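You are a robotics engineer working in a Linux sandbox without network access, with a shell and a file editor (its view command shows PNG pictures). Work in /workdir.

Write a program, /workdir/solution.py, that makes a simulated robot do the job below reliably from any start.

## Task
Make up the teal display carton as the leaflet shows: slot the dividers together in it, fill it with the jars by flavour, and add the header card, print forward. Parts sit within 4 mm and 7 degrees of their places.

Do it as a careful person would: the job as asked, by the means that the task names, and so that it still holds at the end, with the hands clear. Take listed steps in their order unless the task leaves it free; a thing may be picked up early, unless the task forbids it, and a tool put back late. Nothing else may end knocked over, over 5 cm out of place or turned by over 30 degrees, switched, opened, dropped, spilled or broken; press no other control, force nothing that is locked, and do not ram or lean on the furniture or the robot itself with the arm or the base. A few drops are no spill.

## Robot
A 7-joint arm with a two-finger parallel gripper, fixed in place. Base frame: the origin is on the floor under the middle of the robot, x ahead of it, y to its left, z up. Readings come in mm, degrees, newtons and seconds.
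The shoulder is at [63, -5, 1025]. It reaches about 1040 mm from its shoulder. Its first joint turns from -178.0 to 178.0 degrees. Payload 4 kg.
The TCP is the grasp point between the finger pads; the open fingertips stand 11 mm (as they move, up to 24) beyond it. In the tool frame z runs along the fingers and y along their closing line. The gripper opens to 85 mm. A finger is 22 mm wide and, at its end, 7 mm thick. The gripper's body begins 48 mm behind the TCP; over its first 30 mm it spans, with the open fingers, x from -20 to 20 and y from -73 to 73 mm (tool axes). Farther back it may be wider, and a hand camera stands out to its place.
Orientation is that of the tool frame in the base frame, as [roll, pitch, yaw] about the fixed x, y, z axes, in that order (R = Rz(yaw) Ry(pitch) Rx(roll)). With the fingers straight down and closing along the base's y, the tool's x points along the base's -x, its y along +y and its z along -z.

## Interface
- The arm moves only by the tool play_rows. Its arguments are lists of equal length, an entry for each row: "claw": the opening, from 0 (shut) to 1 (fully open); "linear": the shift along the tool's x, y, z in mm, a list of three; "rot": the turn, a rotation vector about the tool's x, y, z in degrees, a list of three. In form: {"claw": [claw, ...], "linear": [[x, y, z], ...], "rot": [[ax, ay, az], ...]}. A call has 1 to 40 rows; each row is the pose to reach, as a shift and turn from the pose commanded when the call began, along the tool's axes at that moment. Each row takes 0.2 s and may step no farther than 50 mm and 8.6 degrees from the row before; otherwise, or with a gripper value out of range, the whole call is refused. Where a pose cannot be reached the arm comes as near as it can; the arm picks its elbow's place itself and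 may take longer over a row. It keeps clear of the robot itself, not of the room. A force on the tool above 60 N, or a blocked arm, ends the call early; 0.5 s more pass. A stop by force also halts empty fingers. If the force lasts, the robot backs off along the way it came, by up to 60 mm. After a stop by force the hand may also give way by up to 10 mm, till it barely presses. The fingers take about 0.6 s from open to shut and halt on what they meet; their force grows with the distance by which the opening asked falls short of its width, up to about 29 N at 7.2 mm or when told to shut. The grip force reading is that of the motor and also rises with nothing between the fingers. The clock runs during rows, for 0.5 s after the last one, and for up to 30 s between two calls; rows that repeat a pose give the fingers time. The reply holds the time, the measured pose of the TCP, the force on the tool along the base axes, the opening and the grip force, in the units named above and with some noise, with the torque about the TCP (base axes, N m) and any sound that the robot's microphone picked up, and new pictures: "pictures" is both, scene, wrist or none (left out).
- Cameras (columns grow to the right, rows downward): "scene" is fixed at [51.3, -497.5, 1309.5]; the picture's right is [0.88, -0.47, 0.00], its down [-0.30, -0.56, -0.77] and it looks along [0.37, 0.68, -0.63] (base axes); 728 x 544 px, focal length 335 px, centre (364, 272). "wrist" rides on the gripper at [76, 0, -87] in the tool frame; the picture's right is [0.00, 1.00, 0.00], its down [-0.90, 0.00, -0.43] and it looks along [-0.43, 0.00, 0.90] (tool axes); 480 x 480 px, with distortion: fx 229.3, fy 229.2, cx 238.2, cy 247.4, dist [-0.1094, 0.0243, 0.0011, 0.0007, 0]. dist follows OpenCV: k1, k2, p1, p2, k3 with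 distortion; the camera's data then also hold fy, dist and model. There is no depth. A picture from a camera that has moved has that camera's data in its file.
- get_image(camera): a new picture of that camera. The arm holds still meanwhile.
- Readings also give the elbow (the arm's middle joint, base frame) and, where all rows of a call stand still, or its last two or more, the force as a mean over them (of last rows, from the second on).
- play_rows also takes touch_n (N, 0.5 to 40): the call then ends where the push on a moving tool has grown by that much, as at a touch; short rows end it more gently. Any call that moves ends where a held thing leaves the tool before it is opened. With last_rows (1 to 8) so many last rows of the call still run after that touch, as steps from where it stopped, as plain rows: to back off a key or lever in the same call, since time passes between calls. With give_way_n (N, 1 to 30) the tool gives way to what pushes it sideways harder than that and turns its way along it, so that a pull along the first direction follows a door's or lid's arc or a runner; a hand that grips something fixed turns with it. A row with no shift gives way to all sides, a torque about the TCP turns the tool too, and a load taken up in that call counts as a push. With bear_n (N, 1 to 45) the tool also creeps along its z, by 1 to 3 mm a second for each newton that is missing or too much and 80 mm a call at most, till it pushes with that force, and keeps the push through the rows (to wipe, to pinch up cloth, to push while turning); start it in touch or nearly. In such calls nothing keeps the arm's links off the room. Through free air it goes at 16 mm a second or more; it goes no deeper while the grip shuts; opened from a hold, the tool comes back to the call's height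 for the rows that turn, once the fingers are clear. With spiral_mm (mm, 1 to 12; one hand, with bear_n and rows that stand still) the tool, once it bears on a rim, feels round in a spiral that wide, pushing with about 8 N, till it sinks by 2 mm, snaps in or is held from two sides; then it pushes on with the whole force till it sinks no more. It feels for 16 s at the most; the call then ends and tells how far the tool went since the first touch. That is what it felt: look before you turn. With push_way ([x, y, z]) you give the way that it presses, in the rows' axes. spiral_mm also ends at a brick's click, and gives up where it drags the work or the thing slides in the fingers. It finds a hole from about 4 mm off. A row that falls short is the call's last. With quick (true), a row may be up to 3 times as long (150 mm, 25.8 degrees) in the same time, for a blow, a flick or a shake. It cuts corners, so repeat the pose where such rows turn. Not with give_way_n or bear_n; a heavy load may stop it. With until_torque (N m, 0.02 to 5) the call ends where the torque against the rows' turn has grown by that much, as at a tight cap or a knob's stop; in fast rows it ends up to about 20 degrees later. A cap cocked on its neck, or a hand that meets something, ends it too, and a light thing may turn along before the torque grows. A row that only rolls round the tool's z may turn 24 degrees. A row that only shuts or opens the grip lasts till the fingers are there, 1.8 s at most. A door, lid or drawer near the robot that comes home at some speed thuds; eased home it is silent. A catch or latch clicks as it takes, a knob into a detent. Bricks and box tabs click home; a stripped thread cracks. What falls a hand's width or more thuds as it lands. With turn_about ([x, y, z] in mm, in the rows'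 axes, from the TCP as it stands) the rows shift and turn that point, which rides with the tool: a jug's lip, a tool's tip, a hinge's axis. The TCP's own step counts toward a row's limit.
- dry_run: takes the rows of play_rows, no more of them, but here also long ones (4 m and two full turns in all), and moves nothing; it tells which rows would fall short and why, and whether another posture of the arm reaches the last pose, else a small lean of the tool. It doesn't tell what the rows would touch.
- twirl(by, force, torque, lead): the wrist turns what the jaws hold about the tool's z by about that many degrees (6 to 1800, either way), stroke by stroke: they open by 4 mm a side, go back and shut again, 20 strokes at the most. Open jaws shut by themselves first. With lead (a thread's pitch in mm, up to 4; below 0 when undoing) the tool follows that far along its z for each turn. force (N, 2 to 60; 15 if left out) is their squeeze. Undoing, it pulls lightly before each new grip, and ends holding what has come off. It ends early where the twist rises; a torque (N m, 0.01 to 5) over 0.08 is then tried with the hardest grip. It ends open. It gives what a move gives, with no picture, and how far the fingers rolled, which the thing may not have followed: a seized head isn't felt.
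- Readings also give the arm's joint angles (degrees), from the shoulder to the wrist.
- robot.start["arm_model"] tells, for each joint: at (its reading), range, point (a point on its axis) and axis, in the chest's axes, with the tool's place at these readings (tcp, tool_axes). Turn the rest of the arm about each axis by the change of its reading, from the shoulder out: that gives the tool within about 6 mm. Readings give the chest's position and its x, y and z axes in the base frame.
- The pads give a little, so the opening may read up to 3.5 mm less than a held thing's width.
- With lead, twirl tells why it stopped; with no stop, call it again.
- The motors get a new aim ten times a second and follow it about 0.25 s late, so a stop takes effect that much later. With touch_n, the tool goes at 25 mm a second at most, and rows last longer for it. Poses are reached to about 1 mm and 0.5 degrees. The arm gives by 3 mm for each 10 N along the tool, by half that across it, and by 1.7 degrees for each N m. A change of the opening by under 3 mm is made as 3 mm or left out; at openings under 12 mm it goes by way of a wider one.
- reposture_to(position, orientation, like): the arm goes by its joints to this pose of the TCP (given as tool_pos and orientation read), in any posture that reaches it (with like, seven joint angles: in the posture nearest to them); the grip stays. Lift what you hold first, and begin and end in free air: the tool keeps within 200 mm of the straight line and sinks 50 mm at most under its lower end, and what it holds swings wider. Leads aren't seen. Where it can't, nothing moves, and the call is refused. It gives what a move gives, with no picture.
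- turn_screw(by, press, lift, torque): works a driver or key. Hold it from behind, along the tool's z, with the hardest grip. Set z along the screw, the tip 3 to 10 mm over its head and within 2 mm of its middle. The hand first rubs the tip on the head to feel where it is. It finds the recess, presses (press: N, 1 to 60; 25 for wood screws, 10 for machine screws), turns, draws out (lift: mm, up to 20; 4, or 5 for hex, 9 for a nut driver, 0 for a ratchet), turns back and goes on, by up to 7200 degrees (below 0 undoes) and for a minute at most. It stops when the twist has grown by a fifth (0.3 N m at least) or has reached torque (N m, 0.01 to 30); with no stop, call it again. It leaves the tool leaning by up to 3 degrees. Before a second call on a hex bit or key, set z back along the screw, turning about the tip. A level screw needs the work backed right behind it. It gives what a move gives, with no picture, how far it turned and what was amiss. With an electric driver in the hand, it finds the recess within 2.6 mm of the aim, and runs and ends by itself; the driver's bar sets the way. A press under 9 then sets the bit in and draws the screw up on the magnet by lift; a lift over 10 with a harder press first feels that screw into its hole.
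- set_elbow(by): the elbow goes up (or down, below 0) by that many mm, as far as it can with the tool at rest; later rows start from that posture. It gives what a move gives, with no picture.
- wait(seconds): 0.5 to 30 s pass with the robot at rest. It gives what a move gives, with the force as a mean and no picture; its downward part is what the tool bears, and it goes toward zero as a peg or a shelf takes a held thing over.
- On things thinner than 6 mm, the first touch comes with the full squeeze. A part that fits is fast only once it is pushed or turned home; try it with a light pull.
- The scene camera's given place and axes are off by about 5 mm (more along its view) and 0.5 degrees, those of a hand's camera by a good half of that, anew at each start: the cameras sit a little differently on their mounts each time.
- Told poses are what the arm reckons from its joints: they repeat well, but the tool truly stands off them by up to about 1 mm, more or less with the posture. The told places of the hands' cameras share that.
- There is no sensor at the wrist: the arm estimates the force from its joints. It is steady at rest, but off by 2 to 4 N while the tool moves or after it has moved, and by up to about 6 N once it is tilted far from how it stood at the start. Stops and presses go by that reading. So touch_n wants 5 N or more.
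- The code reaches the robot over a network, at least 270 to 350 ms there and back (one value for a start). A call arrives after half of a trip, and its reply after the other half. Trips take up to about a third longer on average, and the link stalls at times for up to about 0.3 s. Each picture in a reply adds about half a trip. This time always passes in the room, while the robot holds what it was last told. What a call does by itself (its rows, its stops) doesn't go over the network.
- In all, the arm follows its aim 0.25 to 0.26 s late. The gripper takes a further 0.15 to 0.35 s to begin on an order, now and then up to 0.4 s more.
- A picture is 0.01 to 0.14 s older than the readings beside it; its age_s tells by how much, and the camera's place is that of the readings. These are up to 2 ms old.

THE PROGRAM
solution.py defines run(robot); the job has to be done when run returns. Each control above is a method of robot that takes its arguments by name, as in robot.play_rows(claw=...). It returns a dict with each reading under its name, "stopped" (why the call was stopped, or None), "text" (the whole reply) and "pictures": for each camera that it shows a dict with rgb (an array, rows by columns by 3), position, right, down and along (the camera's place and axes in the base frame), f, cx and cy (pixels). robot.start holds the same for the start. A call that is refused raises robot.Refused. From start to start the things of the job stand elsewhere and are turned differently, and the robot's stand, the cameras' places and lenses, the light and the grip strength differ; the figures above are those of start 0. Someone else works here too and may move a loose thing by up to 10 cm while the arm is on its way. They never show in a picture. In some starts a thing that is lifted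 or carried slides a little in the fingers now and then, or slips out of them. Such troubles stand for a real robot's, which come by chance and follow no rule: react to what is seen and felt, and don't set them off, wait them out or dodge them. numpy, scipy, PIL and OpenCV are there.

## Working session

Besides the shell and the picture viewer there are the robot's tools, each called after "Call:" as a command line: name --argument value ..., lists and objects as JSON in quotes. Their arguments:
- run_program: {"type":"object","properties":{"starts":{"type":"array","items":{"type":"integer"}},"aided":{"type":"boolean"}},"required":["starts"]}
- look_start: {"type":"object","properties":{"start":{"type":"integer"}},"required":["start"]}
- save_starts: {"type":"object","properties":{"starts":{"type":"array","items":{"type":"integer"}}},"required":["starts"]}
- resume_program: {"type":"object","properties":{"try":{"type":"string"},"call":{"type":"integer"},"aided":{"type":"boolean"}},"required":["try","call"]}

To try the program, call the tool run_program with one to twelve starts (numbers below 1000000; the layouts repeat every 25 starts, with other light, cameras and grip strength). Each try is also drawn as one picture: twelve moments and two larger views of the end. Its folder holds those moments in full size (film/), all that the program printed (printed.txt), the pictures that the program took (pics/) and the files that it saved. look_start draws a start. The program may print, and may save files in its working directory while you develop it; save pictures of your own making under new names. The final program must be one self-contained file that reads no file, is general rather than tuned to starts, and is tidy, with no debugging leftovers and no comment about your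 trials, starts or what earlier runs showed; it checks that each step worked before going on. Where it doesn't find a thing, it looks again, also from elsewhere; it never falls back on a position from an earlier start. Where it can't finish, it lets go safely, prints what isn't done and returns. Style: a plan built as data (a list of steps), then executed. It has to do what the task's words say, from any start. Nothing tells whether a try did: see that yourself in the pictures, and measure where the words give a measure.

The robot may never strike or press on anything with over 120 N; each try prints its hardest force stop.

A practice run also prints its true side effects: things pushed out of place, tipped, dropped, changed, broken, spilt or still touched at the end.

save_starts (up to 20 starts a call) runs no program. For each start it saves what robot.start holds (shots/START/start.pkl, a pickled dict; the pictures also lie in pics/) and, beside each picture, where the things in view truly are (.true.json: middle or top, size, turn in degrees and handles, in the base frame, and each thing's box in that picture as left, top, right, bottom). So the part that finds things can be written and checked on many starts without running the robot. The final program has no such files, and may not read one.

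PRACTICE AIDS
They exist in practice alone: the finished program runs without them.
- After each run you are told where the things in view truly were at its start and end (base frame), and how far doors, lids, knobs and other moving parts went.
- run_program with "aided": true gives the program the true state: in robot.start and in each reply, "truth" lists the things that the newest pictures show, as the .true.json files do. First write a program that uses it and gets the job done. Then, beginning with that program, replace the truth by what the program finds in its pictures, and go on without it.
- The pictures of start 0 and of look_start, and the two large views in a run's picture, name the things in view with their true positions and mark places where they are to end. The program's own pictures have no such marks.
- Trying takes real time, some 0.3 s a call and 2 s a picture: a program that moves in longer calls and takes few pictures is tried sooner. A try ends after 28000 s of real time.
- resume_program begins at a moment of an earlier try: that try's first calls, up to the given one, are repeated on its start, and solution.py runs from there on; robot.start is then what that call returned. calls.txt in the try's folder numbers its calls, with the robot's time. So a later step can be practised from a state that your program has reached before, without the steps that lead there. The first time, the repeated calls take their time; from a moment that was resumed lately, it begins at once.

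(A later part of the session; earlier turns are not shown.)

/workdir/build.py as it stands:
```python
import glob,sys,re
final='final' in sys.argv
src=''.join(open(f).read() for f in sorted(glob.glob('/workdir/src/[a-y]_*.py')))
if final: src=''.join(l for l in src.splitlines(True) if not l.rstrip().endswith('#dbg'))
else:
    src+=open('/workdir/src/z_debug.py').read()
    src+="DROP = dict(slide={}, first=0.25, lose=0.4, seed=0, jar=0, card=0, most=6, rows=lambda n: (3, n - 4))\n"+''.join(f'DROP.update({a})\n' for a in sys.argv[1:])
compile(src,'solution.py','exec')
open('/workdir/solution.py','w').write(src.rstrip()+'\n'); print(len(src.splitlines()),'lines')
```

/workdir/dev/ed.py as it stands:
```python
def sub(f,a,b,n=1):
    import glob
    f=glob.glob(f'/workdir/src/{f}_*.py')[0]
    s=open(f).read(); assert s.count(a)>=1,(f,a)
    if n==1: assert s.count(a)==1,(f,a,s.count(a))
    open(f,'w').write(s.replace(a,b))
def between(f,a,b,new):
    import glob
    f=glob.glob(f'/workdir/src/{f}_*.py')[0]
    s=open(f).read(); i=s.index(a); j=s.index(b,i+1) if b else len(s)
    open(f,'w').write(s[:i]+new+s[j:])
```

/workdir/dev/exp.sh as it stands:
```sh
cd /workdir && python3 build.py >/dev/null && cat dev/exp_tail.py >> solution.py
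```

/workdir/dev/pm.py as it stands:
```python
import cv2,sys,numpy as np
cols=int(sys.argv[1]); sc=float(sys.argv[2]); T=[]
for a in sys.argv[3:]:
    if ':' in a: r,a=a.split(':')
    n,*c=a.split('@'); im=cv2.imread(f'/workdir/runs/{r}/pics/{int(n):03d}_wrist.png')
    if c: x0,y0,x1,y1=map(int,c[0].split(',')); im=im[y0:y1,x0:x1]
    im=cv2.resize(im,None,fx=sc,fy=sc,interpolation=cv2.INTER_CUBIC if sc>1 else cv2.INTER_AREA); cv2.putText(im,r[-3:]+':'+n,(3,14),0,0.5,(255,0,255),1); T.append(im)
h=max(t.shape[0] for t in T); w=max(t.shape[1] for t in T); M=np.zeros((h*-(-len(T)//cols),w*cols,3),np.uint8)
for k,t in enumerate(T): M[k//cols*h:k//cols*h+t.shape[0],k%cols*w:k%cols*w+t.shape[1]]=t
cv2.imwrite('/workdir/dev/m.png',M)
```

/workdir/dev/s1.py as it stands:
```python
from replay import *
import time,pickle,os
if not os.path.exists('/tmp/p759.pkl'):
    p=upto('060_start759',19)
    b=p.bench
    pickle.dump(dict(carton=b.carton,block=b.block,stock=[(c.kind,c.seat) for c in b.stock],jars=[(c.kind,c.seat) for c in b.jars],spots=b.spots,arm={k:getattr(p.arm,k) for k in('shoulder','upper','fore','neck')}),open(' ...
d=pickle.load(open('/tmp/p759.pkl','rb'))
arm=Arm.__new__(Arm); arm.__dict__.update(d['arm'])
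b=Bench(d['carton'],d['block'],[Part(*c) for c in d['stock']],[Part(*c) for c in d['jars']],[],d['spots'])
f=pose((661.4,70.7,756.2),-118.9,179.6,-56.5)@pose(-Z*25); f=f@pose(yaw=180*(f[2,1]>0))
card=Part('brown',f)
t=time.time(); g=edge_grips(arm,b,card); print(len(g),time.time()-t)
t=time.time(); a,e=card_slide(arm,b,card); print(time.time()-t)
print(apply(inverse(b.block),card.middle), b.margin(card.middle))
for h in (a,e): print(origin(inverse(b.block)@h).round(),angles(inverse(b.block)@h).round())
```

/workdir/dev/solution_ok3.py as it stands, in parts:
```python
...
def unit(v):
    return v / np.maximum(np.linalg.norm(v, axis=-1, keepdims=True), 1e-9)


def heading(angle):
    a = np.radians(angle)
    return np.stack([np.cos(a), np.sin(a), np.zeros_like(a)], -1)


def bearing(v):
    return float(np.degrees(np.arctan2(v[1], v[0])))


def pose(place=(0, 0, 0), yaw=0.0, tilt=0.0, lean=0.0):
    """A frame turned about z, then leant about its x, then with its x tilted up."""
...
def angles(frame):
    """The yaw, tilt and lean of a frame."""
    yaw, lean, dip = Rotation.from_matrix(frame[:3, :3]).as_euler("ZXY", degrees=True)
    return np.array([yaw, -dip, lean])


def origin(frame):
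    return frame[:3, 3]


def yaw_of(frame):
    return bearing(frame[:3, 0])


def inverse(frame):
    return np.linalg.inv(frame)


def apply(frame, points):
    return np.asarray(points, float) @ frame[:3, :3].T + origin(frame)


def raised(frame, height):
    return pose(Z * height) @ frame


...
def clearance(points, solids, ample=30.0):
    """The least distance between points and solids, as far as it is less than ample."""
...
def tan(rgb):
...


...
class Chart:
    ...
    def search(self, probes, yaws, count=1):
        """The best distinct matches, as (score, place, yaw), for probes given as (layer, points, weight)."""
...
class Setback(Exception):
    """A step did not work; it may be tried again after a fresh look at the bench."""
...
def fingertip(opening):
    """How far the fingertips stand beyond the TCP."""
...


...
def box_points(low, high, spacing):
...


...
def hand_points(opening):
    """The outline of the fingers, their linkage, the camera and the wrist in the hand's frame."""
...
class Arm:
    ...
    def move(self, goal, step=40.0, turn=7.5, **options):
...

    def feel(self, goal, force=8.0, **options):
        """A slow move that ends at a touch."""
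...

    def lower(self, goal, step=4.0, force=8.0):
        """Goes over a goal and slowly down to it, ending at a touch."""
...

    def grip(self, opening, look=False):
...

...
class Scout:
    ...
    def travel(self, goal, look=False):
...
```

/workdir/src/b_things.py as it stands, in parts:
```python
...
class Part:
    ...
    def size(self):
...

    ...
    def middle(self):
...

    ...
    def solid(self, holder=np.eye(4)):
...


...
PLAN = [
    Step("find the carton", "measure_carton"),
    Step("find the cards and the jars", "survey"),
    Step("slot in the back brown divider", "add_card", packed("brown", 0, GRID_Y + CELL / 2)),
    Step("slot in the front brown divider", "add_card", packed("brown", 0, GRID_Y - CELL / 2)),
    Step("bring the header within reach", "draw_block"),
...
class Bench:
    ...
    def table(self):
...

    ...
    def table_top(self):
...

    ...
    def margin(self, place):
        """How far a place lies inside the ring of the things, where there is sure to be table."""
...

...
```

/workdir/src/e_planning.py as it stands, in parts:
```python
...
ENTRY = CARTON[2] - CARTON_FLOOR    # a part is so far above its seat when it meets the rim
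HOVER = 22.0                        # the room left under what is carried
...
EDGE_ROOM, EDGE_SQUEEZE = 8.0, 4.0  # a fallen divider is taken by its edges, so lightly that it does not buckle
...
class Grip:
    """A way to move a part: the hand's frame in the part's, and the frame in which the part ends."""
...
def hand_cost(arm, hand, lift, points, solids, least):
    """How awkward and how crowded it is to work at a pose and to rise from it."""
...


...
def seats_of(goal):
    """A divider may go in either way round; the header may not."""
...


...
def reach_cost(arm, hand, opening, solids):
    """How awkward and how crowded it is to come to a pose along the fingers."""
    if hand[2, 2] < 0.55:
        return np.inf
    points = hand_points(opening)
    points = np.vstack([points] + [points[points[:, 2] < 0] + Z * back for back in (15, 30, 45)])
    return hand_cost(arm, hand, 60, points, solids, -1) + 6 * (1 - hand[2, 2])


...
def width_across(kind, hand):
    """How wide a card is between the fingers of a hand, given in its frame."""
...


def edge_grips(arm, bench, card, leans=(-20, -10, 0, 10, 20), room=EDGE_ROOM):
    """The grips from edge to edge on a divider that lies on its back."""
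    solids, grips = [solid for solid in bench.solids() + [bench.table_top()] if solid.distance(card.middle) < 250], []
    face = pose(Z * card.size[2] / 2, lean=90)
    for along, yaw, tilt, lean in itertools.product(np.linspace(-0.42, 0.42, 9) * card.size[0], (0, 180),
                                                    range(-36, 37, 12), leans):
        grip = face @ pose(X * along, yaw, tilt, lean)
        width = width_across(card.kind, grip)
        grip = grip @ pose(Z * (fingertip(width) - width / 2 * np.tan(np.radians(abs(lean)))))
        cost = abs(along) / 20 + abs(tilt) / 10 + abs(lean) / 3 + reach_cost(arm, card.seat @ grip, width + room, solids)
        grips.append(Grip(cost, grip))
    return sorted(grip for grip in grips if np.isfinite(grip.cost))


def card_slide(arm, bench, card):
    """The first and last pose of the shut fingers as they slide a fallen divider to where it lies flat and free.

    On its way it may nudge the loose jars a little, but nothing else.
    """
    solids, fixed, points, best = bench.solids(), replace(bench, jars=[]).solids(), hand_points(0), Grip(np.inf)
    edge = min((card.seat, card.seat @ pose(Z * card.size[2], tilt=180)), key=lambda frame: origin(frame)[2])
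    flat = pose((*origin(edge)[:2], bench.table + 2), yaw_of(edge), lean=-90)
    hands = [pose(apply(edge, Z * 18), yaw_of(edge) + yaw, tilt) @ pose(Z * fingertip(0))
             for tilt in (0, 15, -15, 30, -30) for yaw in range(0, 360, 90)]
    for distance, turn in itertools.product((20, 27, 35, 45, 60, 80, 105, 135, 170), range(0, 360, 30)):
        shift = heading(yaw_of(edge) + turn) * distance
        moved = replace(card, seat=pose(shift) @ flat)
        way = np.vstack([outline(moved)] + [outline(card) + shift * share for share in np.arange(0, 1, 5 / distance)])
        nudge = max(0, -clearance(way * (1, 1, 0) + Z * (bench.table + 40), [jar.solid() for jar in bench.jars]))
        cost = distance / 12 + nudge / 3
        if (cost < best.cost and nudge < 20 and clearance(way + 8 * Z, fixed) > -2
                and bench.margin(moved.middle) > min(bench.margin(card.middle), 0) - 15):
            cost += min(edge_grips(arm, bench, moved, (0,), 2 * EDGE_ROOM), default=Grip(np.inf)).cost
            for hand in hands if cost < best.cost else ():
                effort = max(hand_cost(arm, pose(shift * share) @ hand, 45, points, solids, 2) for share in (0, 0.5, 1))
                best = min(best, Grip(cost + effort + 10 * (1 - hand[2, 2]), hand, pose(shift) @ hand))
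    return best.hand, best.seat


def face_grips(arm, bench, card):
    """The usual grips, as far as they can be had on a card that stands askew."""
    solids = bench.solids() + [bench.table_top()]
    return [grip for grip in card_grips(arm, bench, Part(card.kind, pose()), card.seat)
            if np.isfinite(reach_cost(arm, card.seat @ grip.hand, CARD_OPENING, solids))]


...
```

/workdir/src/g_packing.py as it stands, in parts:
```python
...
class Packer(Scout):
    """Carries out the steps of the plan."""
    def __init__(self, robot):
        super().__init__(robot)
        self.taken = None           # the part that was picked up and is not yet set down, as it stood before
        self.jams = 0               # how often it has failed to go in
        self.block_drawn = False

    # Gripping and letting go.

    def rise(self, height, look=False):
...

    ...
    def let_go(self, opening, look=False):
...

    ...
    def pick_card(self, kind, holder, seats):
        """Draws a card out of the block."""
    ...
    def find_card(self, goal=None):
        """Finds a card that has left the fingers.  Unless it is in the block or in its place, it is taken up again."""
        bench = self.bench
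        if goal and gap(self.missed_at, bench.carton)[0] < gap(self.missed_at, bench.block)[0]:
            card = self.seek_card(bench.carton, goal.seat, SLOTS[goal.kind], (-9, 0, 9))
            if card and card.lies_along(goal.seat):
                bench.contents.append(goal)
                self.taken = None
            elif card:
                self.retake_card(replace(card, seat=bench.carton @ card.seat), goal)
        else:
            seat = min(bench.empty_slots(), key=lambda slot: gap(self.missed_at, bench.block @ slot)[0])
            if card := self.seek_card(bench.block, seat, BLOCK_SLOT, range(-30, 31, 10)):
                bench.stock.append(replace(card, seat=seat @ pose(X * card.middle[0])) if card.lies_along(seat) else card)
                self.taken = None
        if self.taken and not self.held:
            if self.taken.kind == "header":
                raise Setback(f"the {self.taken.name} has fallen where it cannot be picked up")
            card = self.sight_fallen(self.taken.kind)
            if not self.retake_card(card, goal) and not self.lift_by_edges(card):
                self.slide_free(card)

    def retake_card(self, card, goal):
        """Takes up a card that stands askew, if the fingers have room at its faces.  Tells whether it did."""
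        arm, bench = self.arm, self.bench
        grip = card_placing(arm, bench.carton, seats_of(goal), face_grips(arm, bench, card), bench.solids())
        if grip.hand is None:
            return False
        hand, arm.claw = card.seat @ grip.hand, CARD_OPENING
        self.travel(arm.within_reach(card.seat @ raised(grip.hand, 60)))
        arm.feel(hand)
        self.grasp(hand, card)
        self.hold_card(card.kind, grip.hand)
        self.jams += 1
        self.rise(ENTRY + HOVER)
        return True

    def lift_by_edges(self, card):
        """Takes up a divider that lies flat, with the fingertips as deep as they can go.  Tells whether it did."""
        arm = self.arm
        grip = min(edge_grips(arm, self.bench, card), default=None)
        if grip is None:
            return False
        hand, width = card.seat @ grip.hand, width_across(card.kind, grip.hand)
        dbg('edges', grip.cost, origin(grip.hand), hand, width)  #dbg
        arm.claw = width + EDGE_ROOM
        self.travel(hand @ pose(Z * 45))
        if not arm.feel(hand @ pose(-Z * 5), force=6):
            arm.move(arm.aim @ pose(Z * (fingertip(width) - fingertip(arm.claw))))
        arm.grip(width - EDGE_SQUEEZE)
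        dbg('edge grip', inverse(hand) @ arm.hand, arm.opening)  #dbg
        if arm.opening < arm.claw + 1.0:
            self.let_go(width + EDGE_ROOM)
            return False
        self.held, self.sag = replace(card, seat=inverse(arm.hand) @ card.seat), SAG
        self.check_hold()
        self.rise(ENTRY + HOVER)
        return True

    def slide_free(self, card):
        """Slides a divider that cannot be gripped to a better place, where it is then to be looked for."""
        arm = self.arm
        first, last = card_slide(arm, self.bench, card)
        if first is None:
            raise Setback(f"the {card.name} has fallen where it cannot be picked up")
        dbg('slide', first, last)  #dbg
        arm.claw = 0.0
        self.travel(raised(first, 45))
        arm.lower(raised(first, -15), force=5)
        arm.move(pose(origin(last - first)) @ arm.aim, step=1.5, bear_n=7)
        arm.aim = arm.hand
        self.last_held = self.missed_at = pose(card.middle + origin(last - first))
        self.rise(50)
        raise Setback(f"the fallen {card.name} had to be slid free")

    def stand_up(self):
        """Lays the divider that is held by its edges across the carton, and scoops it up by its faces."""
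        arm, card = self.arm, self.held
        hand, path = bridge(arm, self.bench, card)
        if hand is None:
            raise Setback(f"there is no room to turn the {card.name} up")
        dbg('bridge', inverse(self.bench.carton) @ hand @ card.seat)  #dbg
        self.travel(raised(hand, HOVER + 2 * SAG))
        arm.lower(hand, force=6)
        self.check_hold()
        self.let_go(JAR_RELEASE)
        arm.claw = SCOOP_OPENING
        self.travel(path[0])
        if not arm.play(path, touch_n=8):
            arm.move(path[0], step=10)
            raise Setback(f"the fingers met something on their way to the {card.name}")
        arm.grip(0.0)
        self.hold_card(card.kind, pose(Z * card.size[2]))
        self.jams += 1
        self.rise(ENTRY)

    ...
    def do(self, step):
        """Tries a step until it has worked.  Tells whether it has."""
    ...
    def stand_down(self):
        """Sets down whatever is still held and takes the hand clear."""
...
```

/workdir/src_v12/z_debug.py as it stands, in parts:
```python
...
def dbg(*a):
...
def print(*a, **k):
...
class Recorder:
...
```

```bash
cd /workdir && python3 - <<'E'
import glob,re
for f in sorted(glob.glob('runs/*/log.txt')):
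    L=open(f).read().split('\n')
    if f.startswith('runs/062'): continue
    seen=set(); step=''
    for i,l in enumerate(L):
        if l.startswith('====='): step=l
        if l.startswith('PRINT') and re.search('(brown|white) card has slipped',l) and step not in seen:
            seen.add(step)
            prev=L[max(0,i-14):i]
            inj=any('INJECT' in x or 'SLIDE' in x for x in L[max(0,i-40):i])
            if inj: continue
            call=[x for x in prev if x.startswith('  #')][-1]
            nxt=[]
            for x in L[i+1:]:
                if x.startswith('PRINT') or x.startswith('====='): break
                if x.startswith(('seek_card','sight_fallen')): nxt.append(x)
            s=[x for x in nxt if x.startswith('seek')][:1]+[x for x in nxt if x.startswith('sight')][-1:]
            print(f[5:17],step[18:29],re.search(r'\[.*?\]',call).group(0).split()[-1],'|',' '.join(re.sub(r'> <.*','>',x).replace('seek_card','S').replace('sight_fallen','F') for x in s))
E
grep -n "edges\|edge grip\|slipped\|TRUE brown\|sight_fallen" runs/062_start773/log.txt | cut -c1-150 | head -20
```

```text
013_start5/l back brown  856.3] | 
018_start101 back brown  824.8] | 
018_start101 front brown 842.4] | 
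019_start109 back brown  838.7] | 
036_start404 back brown  879.7] | 
036_start614 back brown  823.8] | 
037_start202 back brown  817.7] | 
037_start404 front brown 835.7] | 
037_start5/l back brown  835.2] | 
041_start10/ front brown 870.8] | S 0.06 <4.1 -32.4 30.2|0.0 7.1 -0.3>
042_start318 back brown  902.4] | S 0.16 <53.9 -64.8 16.6|0.5 0.7 1.6>
045_start710 back brown  841.2] | S 0.95 <5.8 24.4 4.3|0.1 0.2 0.0>
045_start713 back brown  932.5] | S 0.33 <-0.1 -81.6 3.6|0.2 -1.7 -1.9>
045_start717 front brown 886.2] | S 0.90 <-12.8 -32.4 32.3|-0.6 -17.8 -1.4>
045_start718 front brown 841.1] | S 0.97 <-4.1 -32.5 4.2|0.0 -0.3 -0.3>
059_start745 front brown 900.8] | S 0.23 <1.6 -40.4 12.5|0.0 -6.4 1.7> F 0.80 <764.0 85.8 763.5|-144.2 170.2 -87.3>
059_start753 back brown  837.5] | S 0.97 <-4.2 24.4 5.4|0.0 -0.6 0.3>
060_start759 back brown  903.5] | S 0.23 <11.2 -81.5 11.1|0.0 -2.5 -2.5> F 0.65 <661.7 70.6 756.2|-119.2 179.8 -56.4>
2:      TRUE brown divider strip (718.0, 148.0, 771.0) -137.00 0
4:      TRUE brown divider strip (746.0, 118.0, 771.0) -137.00 0
63:      TRUE brown divider strip (719.0, 148.0, 804.0) -137.00 0
65:      TRUE brown divider strip (747.0, 117.0, 771.0) -137.00 0
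70:      TRUE brown divider strip (720.0, 135.0, 787.0) -138.00 0
73:      TRUE brown divider strip (722.0, 133.0, 787.0) -138.00 6
76:      TRUE brown divider strip (720.0, 136.0, 787.0) -138.00 2
79:      TRUE brown divider strip (727.0, 129.0, 785.0) -138.00 23
83:      TRUE brown divider strip (727.0, 129.0, 775.0) -137.00 57
84:      TRUE brown divider strip (747.0, 117.0, 771.0) -137.00 3
118:sight_fallen 0.78 <726.9 128.4 775.7|42.6 -0.2 56.3>
133:sight_fallen 0.83 <727.0 128.2 775.6|42.6 -0.2 56.7>
134:edges 9.18 [-74.76 -16.24 27.86] <777.5 183.7 790.6|42.8 -0.1 -23.3> 49.76
138:      TRUE brown divider strip (748.0, 117.0, 772.0) -137.00 3
142:      TRUE brown divider strip (727.0, 129.0, 776.0) -137.00 56
143:      TRUE brown divider strip (747.0, 117.0, 771.0) -137.00 2
146:      TRUE brown divider strip (726.0, 130.0, 777.0) -137.00 50
147:      TRUE brown divider strip (746.0, 118.0, 772.0) -137.00 2
149:edge grip <0.9 -2.8 13.7|-0.0 0.2 -0.7> 46.80
152:PRINT Could not slot in the back brown divider: the brown card has slipped out of the fingers
```

```bash
cd /workdir && python3 - <<'E'
import glob,re
for f in sorted(glob.glob('runs/*/log.txt')):
    L=open(f).read().split('\n')
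    if f.startswith('runs/062') or int(f[5:8])<36: continue
    seen=set(); step=''; out=[]
    for i,l in enumerate(L):
        if l.startswith('====='): step=l
        if l.startswith('PRINT') and re.search('(brown|white) card has slipped',l) and step not in seen:
            seen.add(step)
            if any('squared' in x or 'HELD' in x for x in L[max(0,i-25):i]): continue
            inj=any('INJECT' in x for x in L[max(0,i-15):i])
            t=[re.sub(r'.*, (\d+)\.0\) \S+ (\d+)',r'z\1/t\2',x) for x in L[i-6:i+25] if 'TRUE' in x and 'strip' in x]
            t=[x for x in t if not re.search(r'/t[0-4]$',x)]
            sf=[re.sub(r'.* (\d+)\.\d\|\S+ \S+ (\S+)>',r'Fz\1/l\2',x) for x in L[i:i+70] if x.startswith('sight_fallen')]
            out.append(('inj ' if inj else 'NAT ')+(t[-1] if t else sf[-1] if sf else '?'))
    if out: print(f[5:8],f.split('start')[1].split('/')[0],', '.join(out),end=' | ')
E
python3 dev/pm.py 3 0.9 062_start774:$(ls runs/062_start774/pics | grep wrist.png | sed -n 20p | cut -c1-3) $(ls runs/062_start774/pics | grep wrist.png | sed -n 22p | cut -c1-3) $(ls runs/062_start774/pics | grep wrist.png | sed -n 23p | cut -c1-3)
```

```text
036 404 NAT z795/t90 | 036 614 NAT ? | 037 202 NAT ? | 037 404 NAT ? | 039 3 inj z793/t17 | 039 4 inj z794/t18 | 039 6 inj ? | 039 7 inj ? | 040 6 inj z793/t17 | 040 9 inj z794/t18 | 041 10 inj z794/t18, NAT z795/t90 | 041 12 inj z794/t18, inj z794/t18, inj ? | 041 13 inj z794/t18, inj ? | 041 21 inj z794/t18, inj ?, inj ? | 042 318 NAT z763/t90 | 045 710 NAT ? | 045 713 NAT z753/t117 | 045 717 NAT z795/t18 | 045 718 NAT ? | 052 721 inj ? | 052 722 inj z797/t90 | 052 723 inj ? | 052 724 inj z776/t95 | 052 725 inj z779/t91 | 052 726 inj z757/t91 | 052 727 inj z795/t90 | 052 728 inj z773/t96 | 052 729 inj z774/t101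 | 052 730 inj z763/t90 | 053 721 inj z783/t91 | 053 724 inj z775/t94 | 053 728 inj Fz795/l3.6, inj z785/t66 | 053 730 inj z772/t102 | 054 721 inj z773/t91, inj z797/t90, inj z763/t90, inj z795/t90 | 054 724 inj z771/t54 | 054 728 inj z763/t28, inj z783/t66, inj z795/t90, inj z783/t99 | 054 730 inj z741/t90 | 055 713 inj z755/t124, inj z780/t10 | 055 722 inj z778/t91, inj z763/t90 | 055 723 inj z778/t48, inj z806/t13 | 055 725 inj z773/t90, inj z810/t31 | 055 726 inj z795/t19, inj z786/t15 | 055 727 inj z772/t50 | 055 729 inj z774/t99, inj z763/t90 | 055 730 inj z784/t74, inj z741/t90 | 059 745 NAT Fz763/l-87.3 | 059 753 NAT ? | 060 759 NAT z755/t124 | 
```

View /workdir/dev/m.png

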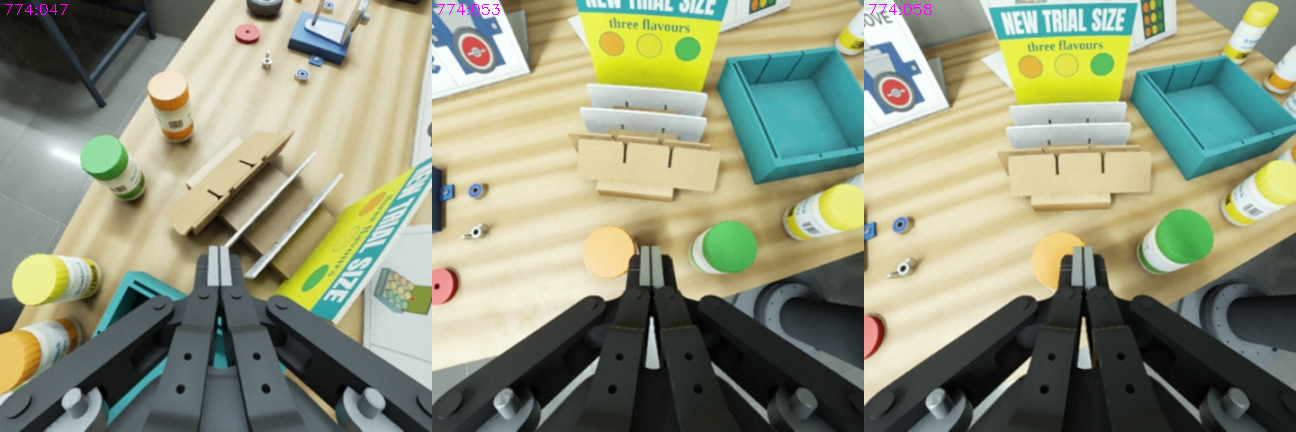

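```bash
cd /workdir/dev && python3 - <<'E'
from ed import *
between('e','def card_slide(','def face_grips(','''def lower_edge(card):
    """The frame of a fallen divider, turned so that it starts from the long edge that lies lower."""
    return min((card.seat, card.seat @ pose(Z * card.size[2], tilt=180)), key=lambda frame: origin(frame)[2])


def card_slides(bench, card):
    """The ways to slide a fallen divider: a little along its length, or else until it lies flat on the table.

    Each is a cost, a shift and the divider as it ends.  It may nudge the loose jars, but nothing else.
    """
    (length, _, tall), edge = card.size, lower_edge(card)
    flat = pose((*origin(edge)[:2], bench.table + 2), yaw_of(edge), lean=-90)
    core = box_points((5 - length / 2, -1, 5), (length / 2 - 5, 1, tall - 5), 5)
    slides = [*itertools.product((15, 21, 27, 33, 39), (0, 180), [edge]),
              *itertools.product((20, 27, 35, 45, 60, 80, 105, 135), range(0, 360, 30), [flat])]
    for distance, turn, seat in slides if origin(edge)[2] < bench.table + 30 else ():
        shift = heading(yaw_of(edge) + turn) * distance
        moved = replace(card, seat=pose(shift) @ seat)
        way = np.vstack([apply(moved.seat, core)] + [apply(edge, core) + shift * k for k in np.arange(0, 1, 3 / distance)])
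        nudge = max(0, -clearance(way * (1, 1, 0) + Z * (bench.table + 40), [jar.solid() for jar in bench.jars]))
        if (nudge < 18 and clearance(way + 5 * Z, replace(bench, jars=[]).solids()) > 0.5
                and bench.margin(moved.middle) > min(bench.margin(card.middle), 0) - 15):
            yield distance / 8 + nudge / 3, shift, moved


def card_slide(arm, bench, card):
    """The first and last pose of the shut fingers as they slide a fallen divider to where it can be gripped."""
    solids, points, edge, best = bench.solids(), hand_points(0), lower_edge(card), Grip(np.inf)
    hands = [pose(apply(edge, Z * 16), yaw_of(edge) + yaw, tilt) @ pose(Z * fingertip(0))
             for tilt in (0, 15, -15, 30, -30) for yaw in range(0, 360, 90)]
    for cost, shift, moved in sorted(card_slides(bench, card), key=lambda slide: slide[0]):
        if cost < best.cost:
            cost += min(edge_grips(arm, bench, moved, (0,), 2 * EDGE_ROOM), default=Grip(np.inf)).cost
        for hand in hands if cost < best.cost else ():
            effort = max(hand_cost(arm, pose(shift * k + 4 * Z) @ hand, 45, points, solids, 1) for k in (0, 0.5, 1))
            best = min(best, Grip(cost + effort + 10 * (1 - hand[2, 2]), hand, pose(shift) @ hand))
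    return best.hand, best.seat


''')
sub('e','return hand_cost(arm, hand, 60, points, solids, -1) + 6 * (1 - hand[2, 2])','return hand_cost(arm, hand, 60, points + 2 * Z, solids, 0.3) + 6 * (1 - hand[2, 2])')
sub('g','''            if not self.retake_card(card, goal) and not self.lift_by_edges(card):
                self.slide_free(card)
''','''            ways = (self.slide_free, self.lift_by_edges) if self.fumbled else (self.lift_by_edges, self.slide_free)
            if not self.retake_card(card, goal) and not any(way(card) for way in ways):
                raise Setback(f"the {card.name} has fallen where it cannot be picked up")
''')
sub('g','''        arm.claw = width + EDGE_ROOM
''','''        arm.claw, self.fumbled = width + EDGE_ROOM, True
''')
sub('g','''            self.let_go(width + EDGE_ROOM)
            return False
''','''            self.let_go(width + EDGE_ROOM)
            raise Setback(f"the fingers did not shut on the {card.name}")
''')
sub('g','''        self.rise(ENTRY + HOVER)
        return True

    def slide_free(self, card):
        """Slides a divider that cannot be gripped to a better place, where it is then to be looked for."""''','''        self.rise(ENTRY + HOVER)
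        self.fumbled = False
        return True

    def slide_free(self, card):
        """Slides a divider that cannot be gripped to a better place, if there is one.  It is then looked for again."""''')
sub('g','''        if first is None:
            raise Setback(f"the {card.name} has fallen where it cannot be picked up")
''','''        if first is None:
            return False
''')
sub('g','''        arm.claw = 0.0
        self.travel(raised(first, 45))''','''        arm.claw, self.fumbled = 0.0, False
        self.travel(raised(first, 45))''')
sub('g','''        self.block_drawn = False

''','''        self.fumbled = False        # whether the last try to take it up by its edges failed
        self.block_drawn = False

''')
E
cd .. && python3 build.py && cd dev && python3 s1.py && cd .. && cat > dev/exp_tail.py <<'E'

def run(robot):
    robot = Recorder(robot)
    p = Packer(robot); arm, bench = p.arm, p.bench
    p.do(PLAN[0]); p.do(PLAN[1])
    rng = np.random.default_rng(int(abs(arm.correction[0, 3]) * 1e4))
    goal = PLAN[2].part
    p.pick_card(goal.kind, bench.carton, seats_of(goal))
    way = -1 if rng.random() < FORWARD else 1
    seat = bench.block @ pose((rng.uniform(-15, 15), rng.uniform(-95, -89) if way < 0 else rng.uniform(-75, -60), 22), rng.uniform(-4, 4))
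    hand = seat @ inverse(p.held.seat)
    builtins.print('set at', origin(inverse(bench.block) @ seat).round())
    arm.lower(raised(hand, -1))
    arm.grip(14)
    arm.move(raised(arm.aim, 16))
    arm.move(pose(bench.block[:3, 1] * 14 * way) @ arm.aim, step=3)
    p.missed_at = p.last_held = seat; p.held = None
    arm.move(pose(bench.block[:3, 1] * 8 * way + Z * 25) @ arm.aim, step=3)
    p.rise(80, look=True)
    first = [True]; real = p.add_card
    def add_card(goal):
        if first.pop() if first else False:
            raise Setback('laid')
        real(goal)
    p.add_card = add_card
    builtins.print('done' if p.do(PLAN[2]) else 'FAILED')
    p.stand_down()
ATTEMPTS = 7
FORWARD = 0.5
_said = []
def print(*a):
    dbg('PRINT', *a)
    builtins.print(a[0].split(': ')[-1])
E
sh dev/exp.sh
```

```text
2425 lines
0 0.5204119682312012
2.789604902267456
[  12.92 -109.82   15.22] 65.3299575299101
[  13. -117.   34.] [-180.   -0.    0.]
[  -1. -141.   34.] [-180.   -0.    0.]
```

Call:
run_program --starts '[773,774,775,784]' --aided true

```text
start 773: the program ran to its end; ended at 562 s after 117 calls; force stops 0; side effects: none; picture: runs/063_start773/film.png
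truly, at the start (base frame, mm): display carton middle [626.0, -73.0, 767.0], turned -132.0 degrees; brown divider strip middle [718.0, 148.0, 771.0], turned -137.0 degrees; white divider strip middle [774.0, 88.0, 771.0], turned -137.0 degrees; brown divider strip middle [746.0, 118.0, 771.0], turned -137.0 degrees; white divider strip middle [802.0, 58.0, 771.0], turned -137.0 degrees; header card middle [829.0, 30.0, 821.0], turned -137.0 degrees; orange trial jar middle [676.0, 272.0, 782.0], turned 8.0 degrees; orange trial jar middle [473.0, 36.0, 782.0], turned -5.0 degrees; orange trial jar middle [462.0, -218.0, 782.0], turned -86.0 degrees; lemon trial jar middle [546.0, 89.0, 782.0], turned -24.0 degrees; lemon trial jar middle [403.0, -132.0, 782.0], turned -56.0 degrees; lemon trial jar middle [531.0, -343.0, 782.0], turned 93.0 degrees; guava trial jar middle [635.0, 153.0, 782.0], turned -58.0 degrees; guava trial jar middle [371.0, -16.0, 782.0], turned -151.0 degrees; guava trial jar middle [319.0, -75.0, 782.0], turned -149.0 degrees
truly, at the end (base frame, mm): display carton middle [623.0, -77.0, 767.0], turned -133.0 degrees; brown divider strip middle [640.0, -94.0, 769.0], turned -133.0 degrees; white divider strip middle [775.0, 87.0, 771.0], turned -137.0 degrees; brown divider strip middle [747.0, 117.0, 771.0], turned -137.0 degrees; white divider strip middle [803.0, 57.0, 771.0], turned -137.0 degrees; header card middle [828.0, 30.0, 821.0], turned -137.0 degrees; orange trial jar middle [676.0, 272.0, 782.0], turned 8.0 degrees; orange trial jar middle [473.0, 36.0, 782.0], turned -5.0 degrees; orange trial jar middle [462.0, -218.0, 782.0], turned -86.0 degrees; lemon trial jar middle [546.0, 89.0, 782.0], turned -24.0 degrees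; lemon trial jar middle [403.0, -132.0, 782.0], turned -56.0 degrees; lemon trial jar middle [531.0, -343.0, 782.0], turned 93.0 degrees; guava trial jar middle [635.0, 153.0, 782.0], turned -58.0 degrees; guava trial jar middle [371.0, -16.0, 782.0], turned -151.0 degrees; guava trial jar middle [319.0, -75.0, 782.0], turned -149.0 degrees; drink mix display leaflet middle [834.0, -247.0, 873.0], turned -153.0 degrees
set at [ -1. -90.  22.]
laid
the brown card has slipped out of the fingers
the brown card did not go in
done

start 774: the program ran to its end; ended at 944 s after 167 calls; force stops 0; side effects: none; picture: runs/063_start774/film.png
truly, at the start (base frame, mm): display carton middle [560.0, -170.0, 767.0], turned -48.0 degrees; brown divider strip middle [711.0, 53.0, 771.0], turned -157.0 degrees; white divider strip middle [743.0, -22.0, 771.0], turned -157.0 degrees; brown divider strip middle [727.0, 15.0, 771.0], turned -157.0 degrees; white divider strip middle [760.0, -60.0, 771.0], turned -157.0 degrees; header card middle [775.0, -96.0, 821.0], turned -157.0 degrees; orange trial jar middle [679.0, 144.0, 782.0], turned -10.0 degrees; orange trial jar middle [442.0, -81.0, 782.0], turned -49.0 degrees; orange trial jar middle [421.0, -352.0, 782.0], turned -17.0 degrees; lemon trial jar middle [489.0, -20.0, 782.0], turned 164.0 degrees; lemon trial jar middle [408.0, -247.0, 782.0], turned 39.0 degrees; lemon trial jar middle [513.0, -418.0, 782.0], turned -54.0 degrees; guava trial jar middle [584.0, 83.0, 782.0], turned -11.0 degrees; guava trial jar middle [382.0, -139.0, 782.0], turned -56.0 degrees; guava trial jar middle [325.0, -207.0, 782.0], turned -24.0 degrees
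truly, at the end (base frame, mm): display carton middle [560.0, -170.0, 767.0], turned -48.0 degrees; brown divider strip middle [693.0, 83.0, 753.0], turned -156.0 degrees; white divider strip middle [744.0, -23.0, 771.0], turned -156.0 degrees; brown divider strip middle [727.0, 14.0, 771.0], turned -156.0 degrees; white divider strip middle [760.0, -61.0, 771.0], turned -156.0 degrees; header card middle [775.0, -95.0, 821.0], turned -156.0 degrees; orange trial jar middle [679.0, 144.0, 782.0], turned -10.0 degrees; orange trial jar middle [442.0, -81.0, 782.0], turned -49.0 degrees; orange trial jar middle [421.0, -352.0, 782.0], turned -17.0 degrees; lemon trial jar middle [489.0, -20.0, 782.0], turned 164.0 degrees; lemon trial jar middle [408.0, -247.0, 782.0], turned 39.0 degrees; lemon trial jar middle [513.0, -418.0, 782.0], turned -54.0 degrees; guava trial jar middle [584.0, 83.0, 782.0], turned -11.0 degrees; guava trial jar middle [382.0, -139.0, 782.0], turned -56.0 degrees; guava trial jar middle [325.0, -207.0, 782.0], turned -24.0 degrees; slotted block middle [745.0, -26.0, 751.0], turned -156.0 degrees
set at [  2. -90.  22.]
laid
the fingers did not shut on the brown card
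the fallen brown card had to be slid free
the fingers did not shut on the brown card
the fallen brown card had to be slid free
the fingers did not shut on the brown card
the fallen brown card had to be slid free
FAILED

start 775: the program ran to its end; ended at 906 s after 167 calls; force stops 0; side effects: none; picture: runs/063_start775/film.png
truly, at the start (base frame, mm): display carton middle [611.0, -192.0, 767.0], turned -135.0 degrees; brown divider strip middle [736.0, -29.0, 771.0], turned -136.0 degrees; white divider strip middle [793.0, -88.0, 771.0], turned -136.0 degrees; brown divider strip middle [765.0, -58.0, 771.0], turned -136.0 degrees; white divider strip middle [821.0, -118.0, 771.0], turned -136.0 degrees; header card middle [848.0, -146.0, 821.0], turned -136.0 degrees; orange trial jar middle [736.0, 63.0, 782.0], turned -147.0 degrees; orange trial jar middle [502.0, -54.0, 782.0], turned -55.0 degrees; orange trial jar middle [488.0, -331.0, 782.0], turned -27.0 degrees; lemon trial jar middle [567.0, -6.0, 782.0], turned -37.0 degrees; lemon trial jar middle [448.0, -249.0, 782.0], turned -74.0 degrees; lemon trial jar middle [577.0, -376.0, 782.0], turned -14.0 degrees; guava trial jar middle [649.0, 27.0, 782.0], turned -29.0 degrees; guava trial jar middle [454.0, -118.0, 782.0], turned 138.0 degrees; guava trial jar middle [331.0, -239.0, 782.0], turned -50.0 degrees; slotted block middle [795.0, -90.0, 751.0], turned -136.0 degrees
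truly, at the end (base frame, mm): display carton middle [611.0, -192.0, 767.0], turned -135.0 degrees; brown divider strip middle [743.0, -52.0, 775.0], turned -136.0 degrees; white divider strip middle [794.0, -90.0, 771.0], turned -136.0 degrees; brown divider strip middle [767.0, -61.0, 771.0], turned -136.0 degrees; white divider strip middle [823.0, -119.0, 771.0], turned -136.0 degrees; header card middle [849.0, -146.0, 821.0], turned -136.0 degrees; orange trial jar middle [736.0, 63.0, 782.0], turned -147.0 degrees; orange trial jar middle [502.0, -54.0, 782.0], turned -55.0 degrees; orange trial jar middle [488.0, -331.0, 782.0], turned -27.0 degrees; lemon trial jar middle [567.0, -6.0, 782.0], turned -37.0 degrees; lemon trial jar middle [448.0, -249.0, 782.0], turned -74.0 degrees; lemon trial jar middle [577.0, -376.0, 782.0], turned -14.0 degrees; guava trial jar middle [649.0, 27.0, 782.0], turned -29.0 degrees; guava trial jar middle [454.0, -118.0, 782.0], turned 138.0 degrees; guava trial jar middle [331.0, -239.0, 782.0], turned -50.0 degrees; slotted block middle [796.0, -92.0, 751.0], turned -136.0 degrees
set at [ 11. -64.  22.]
laid
the fingers did not shut on the brown card
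the fallen brown card had to be slid free
the fingers did not shut on the brown card
the fallen brown card had to be slid free
the brown card has slipped out of the fingers
the fallen brown card had to be slid free
FAILED

start 784: the program ran to its end; ended at 350 s after 77 calls; force stops 0; side effects: none; picture: runs/063_start784/film.png
truly, at the start (base frame, mm): display carton middle [614.0, -152.0, 767.0], turned -138.0 degrees; brown divider strip middle [692.0, 67.0, 771.0], turned -119.0 degrees; white divider strip middle [764.0, 28.0, 771.0], turned -119.0 degrees; brown divider strip middle [728.0, 47.0, 771.0], turned -119.0 degrees; white divider strip middle [800.0, 8.0, 771.0], turned -119.0 degrees; header card middle [834.0, -11.0, 821.0], turned -119.0 degrees; orange trial jar middle [692.0, 183.0, 782.0], turned -4.0 degrees; orange trial jar middle [454.0, -30.0, 782.0], turned 35.0 degrees; orange trial jar middle [493.0, -309.0, 782.0], turned 42.0 degrees; lemon trial jar middle [551.0, -5.0, 782.0], turned -29.0 degrees; lemon trial jar middle [391.0, -238.0, 782.0], turned 145.0 degrees; lemon trial jar middle [661.0, -325.0, 782.0], turned -137.0 degrees; guava trial jar middle [586.0, 70.0, 782.0], turned -36.0 degrees; guava trial jar middle [370.0, -123.0, 782.0], turned 20.0 degrees; guava trial jar middle [314.0, -196.0, 782.0], turned 155.0 degrees
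truly, at the end (base frame, mm): display carton middle [610.0, -158.0, 767.0], turned -139.0 degrees; brown divider strip middle [627.0, -177.0, 769.0], turned -139.0 degrees; white divider strip middle [765.0, 27.0, 771.0], turned -119.0 degrees; brown divider strip middle [729.0, 47.0, 771.0], turned -119.0 degrees; white divider strip middle [801.0, 8.0, 771.0], turned -119.0 degrees; header card middle [834.0, -11.0, 821.0], turned -119.0 degrees; orange trial jar middle [692.0, 183.0, 782.0], turned -4.0 degrees; orange trial jar middle [454.0, -30.0, 782.0], turned 35.0 degrees; orange trial jar middle [493.0, -309.0, 782.0], turned 42.0 degrees; lemon trial jar middle [551.0, -5.0, 782.0], turned -29.0 degrees; lemon trial jar middle [391.0, -238.0, 782.0], turned 145.0 degrees; lemon trial jar middle [661.0, -325.0, 782.0], turned -137.0 degrees; guava trial jar middle [586.0, 70.0, 782.0], turned -36.0 degrees; guava trial jar middle [370.0, -123.0, 782.0], turned 20.0 degrees; guava trial jar middle [314.0, -196.0, 782.0], turned 155.0 degrees; drink mix display leaflet middle [863.0, -335.0, 873.0], turned -135.0 degrees
set at [  4. -92.  22.]
laid
done
```

```bash
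cd /workdir && cat > dev/sl.sh <<'E'
for s in "$@"; do echo == $s; awk '/laid/{f=1} f' runs/$s/log.txt | awk '/^slide/{c=9} /^edges|^edge grip|^slide|PRINT|TRUE brown|TRUE .* jar/{print;next} c>0&&/#/{print} {c--}' | sed 's/Could not slot in the back brown divider: //; s/divider strip//; s/ q \[[^]]*\]//; s/^ *//' | cut -c1-105 | head -${N:-24}; done
E
sh dev/sl.sh 063_start774 063_start775; N=9 sh dev/sl.sh 063_start773 063_start784
```

```text
== 063_start774
PRINT laid
edges 9.44 [74.76 -20.84 25] <755.3 120.1 771.9|23.5 0.3 -27.0> 50.00
edge grip <0.4 -0.3 2.4|0.0 0.1 0.1> 46.00
PRINT the fingers did not shut on the brown card
slide <690.0 83.1 772.2|-66.4 -15.0 0.0> <701.9 99.2 772.2|-66.4 -15.0 0.0>
#69 play_ 28  t359 [690 83.2 817.1] F [-0.6 -0.7 -0.3] op 0.00  
#70 play_ 17 T t363 [689.8 83.6 780.8] F [-1.7 -1 0.2] op 0.00 stopped in row 13: the force on the tool c
TRUE brown  (692.0, 83.0, 753.0) -156.00 117
#71 play_ 14  t367 [701.5 101.9 774.5] F [-2.2 -1.6 4.7] op 0.00  
#72 play_ 5  t368 [700.8 101.8 820.8] F [0.3 -1.3 -0.2] op 0.00  
PRINT the fallen brown card had to be slid free
#73 play_ 10  t371 [664.6 99.6 1066.4] F [-0.3 -0.5 0.2] op 0.00  
edges 9.65 [74.76 -20.84 25] <755.8 120.6 772.0|23.8 0.1 -27.7> 50.00
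edge grip <-0.3 0.0 1.7|-0.0 0.2 0.0> 46.00
PRINT the fingers did not shut on the brown card
slide <690.4 83.3 772.5|-66.2 -15.0 0.0> <702.2 99.4 772.5|-66.2 -15.0 0.0>
#116 play_ 28  t640 [690.4 83.7 817.4] F [0 -1.1 -1.1] op 0.00  
#117 play_ 17 T t643 [690 83.7 780.8] F [-1.4 -3.6 0.9] op 0.00 stopped in row 13: the force on the tool 
#118 play_ 14  t647 [701.5 101.8 774.4] F [-1.3 -1.4 5.2] op 0.00  
#119 play_ 5  t649 [701.6 101.8 821.6] F [-1.5 -0.7 -0.8] op 0.00  
TRUE brown  (693.0, 83.0, 753.0) -156.00 117
PRINT the fallen brown card had to be slid free
#120 play_ 10  t652 [663.6 99.3 1067.2] F [-0.4 -1.4 -1.6] op 0.00  
edges 9.22 [74.76 -20.84 25] <756.0 120.6 772.1|23.7 0.3 -27.2> 50.00
== 063_start775
PRINT laid
edges 7.69 [56.07 -16.24 27.86] <698.8 -86.1 790.9|44.8 0.0 -23.0> 49.76
TRUE brown  (766.0, -61.0, 771.0) -136.00 3
TRUE brown  (743.0, -50.0, 777.0) -136.00 53
edge grip <-0.1 -2.5 15.1|0.1 0.1 -0.2> 46.30
PRINT the fingers did not shut on the brown card
slide <737.8 -45.6 795.0|-45.3 -0.0 0.0> <727.2 -56.2 795.0|-45.3 -0.0 0.0>
#69 set_e 0  t347 [669.7 -170.5 874.9] F [-0.4 2.7 0.8] op 0.00  
#70 play_ 19  t352 [737.4 -45.7 839.7] F [0.3 0.6 1.4] op 0.00  
#71 play_ 17 T t355 [737.8 -45.4 802.1] F [0 2.4 2.9] op 0.00 stopped in row 14: the force on the tool ch
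TRUE brown  (744.0, -51.0, 775.0) -136.00 58
TRUE brown  (766.0, -60.0, 771.0) -136.00 4
#72 play_ 10  t358 [729.6 -51.4 801.1] F [0.5 6.6 6.3] op 0.00  
TRUE brown  (743.0, -51.0, 775.0) -136.00 58
#73 play_ 5  t360 [727.7 -56.3 846.1] F [-0.1 0.5 -0.6] op 0.00  
PRINT the fallen brown card had to be slid free
edges 7.58 [56.07 -16.24 27.86] <698.6 -86.4 791.0|44.8 0.0 -23.0> 49.76
TRUE brown  (742.0, -51.0, 777.0) -136.00 53
TRUE brown  (765.0, -60.0, 771.0) -136.00 1
edge grip <-0.2 -2.2 15.1|-0.3 0.1 -0.3> 46.10
PRINT the fingers did not shut on the brown card
slide <737.7 -46.1 795.1|-45.2 -0.0 0.0> <727.1 -56.7 795.1|-45.2 -0.0 0.0>
#117 play_ 19  t626 [737.9 -46.4 839.7] F [1.3 2.3 0.5] op 0.00  
#118 play_ 17 T t630 [737.5 -45.5 801.9] F [0.6 2.9 0.9] op 0.00 stopped in row 14: the force on the tool
== 063_start773
PRINT laid
edges 0.49 [0 -20.84 25] <694.7 167.4 779.2|57.6 -5.8 -22.7> 50.00
TRUE brown  (701.0, 162.0, 760.0) -125.00 115
edge grip <-0.6 -0.4 -4.9|0.0 -0.0 -0.1> 49.90
TRUE brown  (701.0, 162.0, 832.0) -125.00 115
TRUE brown  (619.0, -56.0, 771.0) -169.00 80
PRINT the brown card has slipped out of the fingers
edges 0.25 [0 -20.84 25] <615.1 -59.7 791.8|12.2 14.2 7.4> 50.00
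TRUE brown  (619.0, -56.0, 772.0) -169.00 79
== 063_start784
PRINT laid
edges 2.44 [18.69 -20.84 25] <670.4 95.5 777.7|52.2 4.3 -27.1> 50.00
TRUE brown  (669.0, 75.0, 759.0) -126.00 118
edge grip <0.2 -0.2 -4.7|0.0 0.1 0.0> 50.00
TRUE brown  (669.0, 75.0, 831.0) -126.00 118
TRUE brown  (609.0, -222.0, 836.0) 177.00 90
TRUE brown  (609.0, -222.0, 798.0) 177.00 90
TRUE brown  (609.0, -222.0, 795.0) 177.00 90
TRUE brown  (608.0, -233.0, 811.0) 176.00 51
```

```bash
cd /workdir/dev && python3 - <<'E'
from ed import *
between('e','def edge_grips(','def face_grips(','''def edge_grips(arm, bench, card, room=EDGE_ROOM):
    """The grips from edge to edge on a divider that lies on its back.  Level fingers get lowest at an edge on the table."""
    solids, grips = [solid for solid in bench.solids() + [bench.table_top()] if solid.distance(card.middle) < 250], []
    for along, yaw in itertools.product(np.linspace(-0.42, 0.42, 9) * card.size[0], (0, 180)):
        face = pose((along, 0, card.size[2] / 2), lean=90) @ pose(yaw=yaw)
        level = np.clip(-np.degrees(np.arctan2(*(card.seat @ face)[2, 1:3])), -36, 36)
        for tilt, lean in itertools.product(range(-36, 37, 12), (level, *range(-20, 21, 10))):
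            grip = face @ pose(tilt=tilt, lean=lean)
            width = width_across(card.kind, grip)
            grip = grip @ pose(Z * (fingertip(width) - width / 2 * np.tan(np.radians(abs(lean)))))
            cost = abs(along) / 20 + abs(tilt) / 10 + (lean / 20) ** 2
            grips.append(Grip(cost + reach_cost(arm, card.seat @ grip, width + room, solids), grip))
    return sorted(grip for grip in grips if np.isfinite(grip.cost))


def card_shoves(bench, card):
    """The ways to shove a fallen divider by an edge: a little along its length, or else until it lies flat on the table.

    Each is a cost, the place pushed, the shift and the divider as it ends.  It may nudge loose jars, but nothing else.
    """
    length, _, tall = card.size
    flat = pose((*card.middle[:2], bench.table + 2), yaw_of(card.seat), lean=-90) @ pose(-Z * tall / 2)
    core = box_points((5 - length / 2, -1, 5), (length / 2 - 5, 1, tall - 5), 5)
    for (x, z), distance in itertools.product(((1, 0), (-1, 0), (0, 1), (0, -1)), (12, 18, 24, 30, 38, 50, 70, 100)):
        shift = heading(bearing(card.seat[:3, :3] @ (x, 0, z))) * distance
        moved = replace(card, seat=pose(shift) @ (card.seat if x and distance < 40 else flat))
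        way = np.vstack([apply(moved.seat, core)] + [apply(card.seat, core) + shift * k for k in np.arange(0, 1, 3 / distance)])
        nudge = max(0, -clearance(way * (1, 1, 0) + Z * (bench.table + 40), [jar.solid() for jar in bench.jars]))
        if (nudge < 18 and clearance(way + 5 * Z, replace(bench, jars=[]).solids()) > 0.5
                and bench.margin(moved.middle) > min(bench.margin(card.middle), 0) - 15):
            yield distance / 8 + nudge / 3, apply(card.seat, (-x * length / 2, 0, (1 - z) * tall / 2)), shift, moved


def card_shove(arm, bench, card):
    """The first and last pose of the shut fingers as they shove a fallen divider to where it can be gripped."""
    solids, points, best = bench.solids(), hand_points(0), Grip(np.inf)
    for cost, edge, shift, moved in sorted(card_shoves(bench, card), key=lambda shove: shove[0]):
        if cost < best.cost:
            cost += min(edge_grips(arm, bench, moved, 2 * EDGE_ROOM), default=Grip(np.inf)).cost
        for side, tilt, lean in itertools.product((90, -90), range(-30, 31, 15), range(-24, 25, 12)) if cost < best.cost else ():
            path = [pose(edge + (shift + 5 * unit(shift)) * k - 13 * unit(shift), bearing(shift) + side, tilt, lean)
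                    @ pose(Z * fingertip(0)) for k in (0, 0.5, 1)]
            effort = max(hand_cost(arm, raised(hand, 4), 45, points, solids, 1) for hand in path)
            best = min(best, Grip(cost + effort + abs(tilt) / 15 + abs(lean) / 5, path[0], path[-1]))
    return best.hand, best.seat


''')
sub('e','''    points = np.vstack([points] + [points[points[:, 2] < 0] + Z * back for back in (15, 30, 45)])
''','''    tips = points[points[:, 2] < 1 - fingertip(opening)]
    points = np.vstack([points] + [tips + Z * back for back in range(3, 46, 3)])
''')
between('g','    def slide_free(','    def stand_up(','''    def shove_free(self, card):
        """Shoves a divider that cannot be gripped to a better place, if there is one.  It is then looked for again."""
        arm = self.arm
        first, last = card_shove(arm, self.bench, card)
        if first is None:
            return False
        dbg('slide', first, last)  #dbg
        arm.claw, self.fumbled = 0.0, False
        self.travel(raised(first, 45))
        lift = 0 if arm.lower(raised(first, -9), step=2, force=5) else 1
        arm.feel(pose(origin(last) - origin(first) + lift * Z) @ arm.aim)
        self.last_held = self.missed_at = pose(card.middle + origin(last) - origin(first))
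        arm.move(pose(4 * unit(origin(first) - origin(last))) @ arm.aim)
        self.rise(50)
        raise Setback(f"the fallen {card.name} had to be shoved free")

''')
sub('g','ways = (self.slide_free, self.lift_by_edges) if self.fumbled else (self.lift_by_edges, self.slide_free)','ways = (self.shove_free, self.lift_by_edges) if self.fumbled else (self.lift_by_edges, self.shove_free)')
sub('g','arm.grip(width - EDGE_SQUEEZE)','arm.grip(width * (1 - EDGE_SQUEEZE / card.size[2]))')
E
cd .. && python3 build.py && cd dev && sed -i 's/card_slide/card_shove/' s1.py && cat >> s1.py <<'E'
for x in g[:3]: print(round(x.cost,1),origin(x.hand).round(),angles(card.seat@x.hand).round())
E
python3 s1.py; cd ..; sh dev/exp.sh
```

```text
2420 lines
2 1.1469993591308594
13.188714742660522
[  12.92 -109.82   15.22] 65.3299575299101
[ 13. -76.  53.] [180.  -0.   0.]
[  13. -119.   53.] [180.  -0.   0.]
11.9 [75. -6. 21.] [61.  0.  0.]
13.9 [75. -6. 21.] [-119.   -0.    0.]
```

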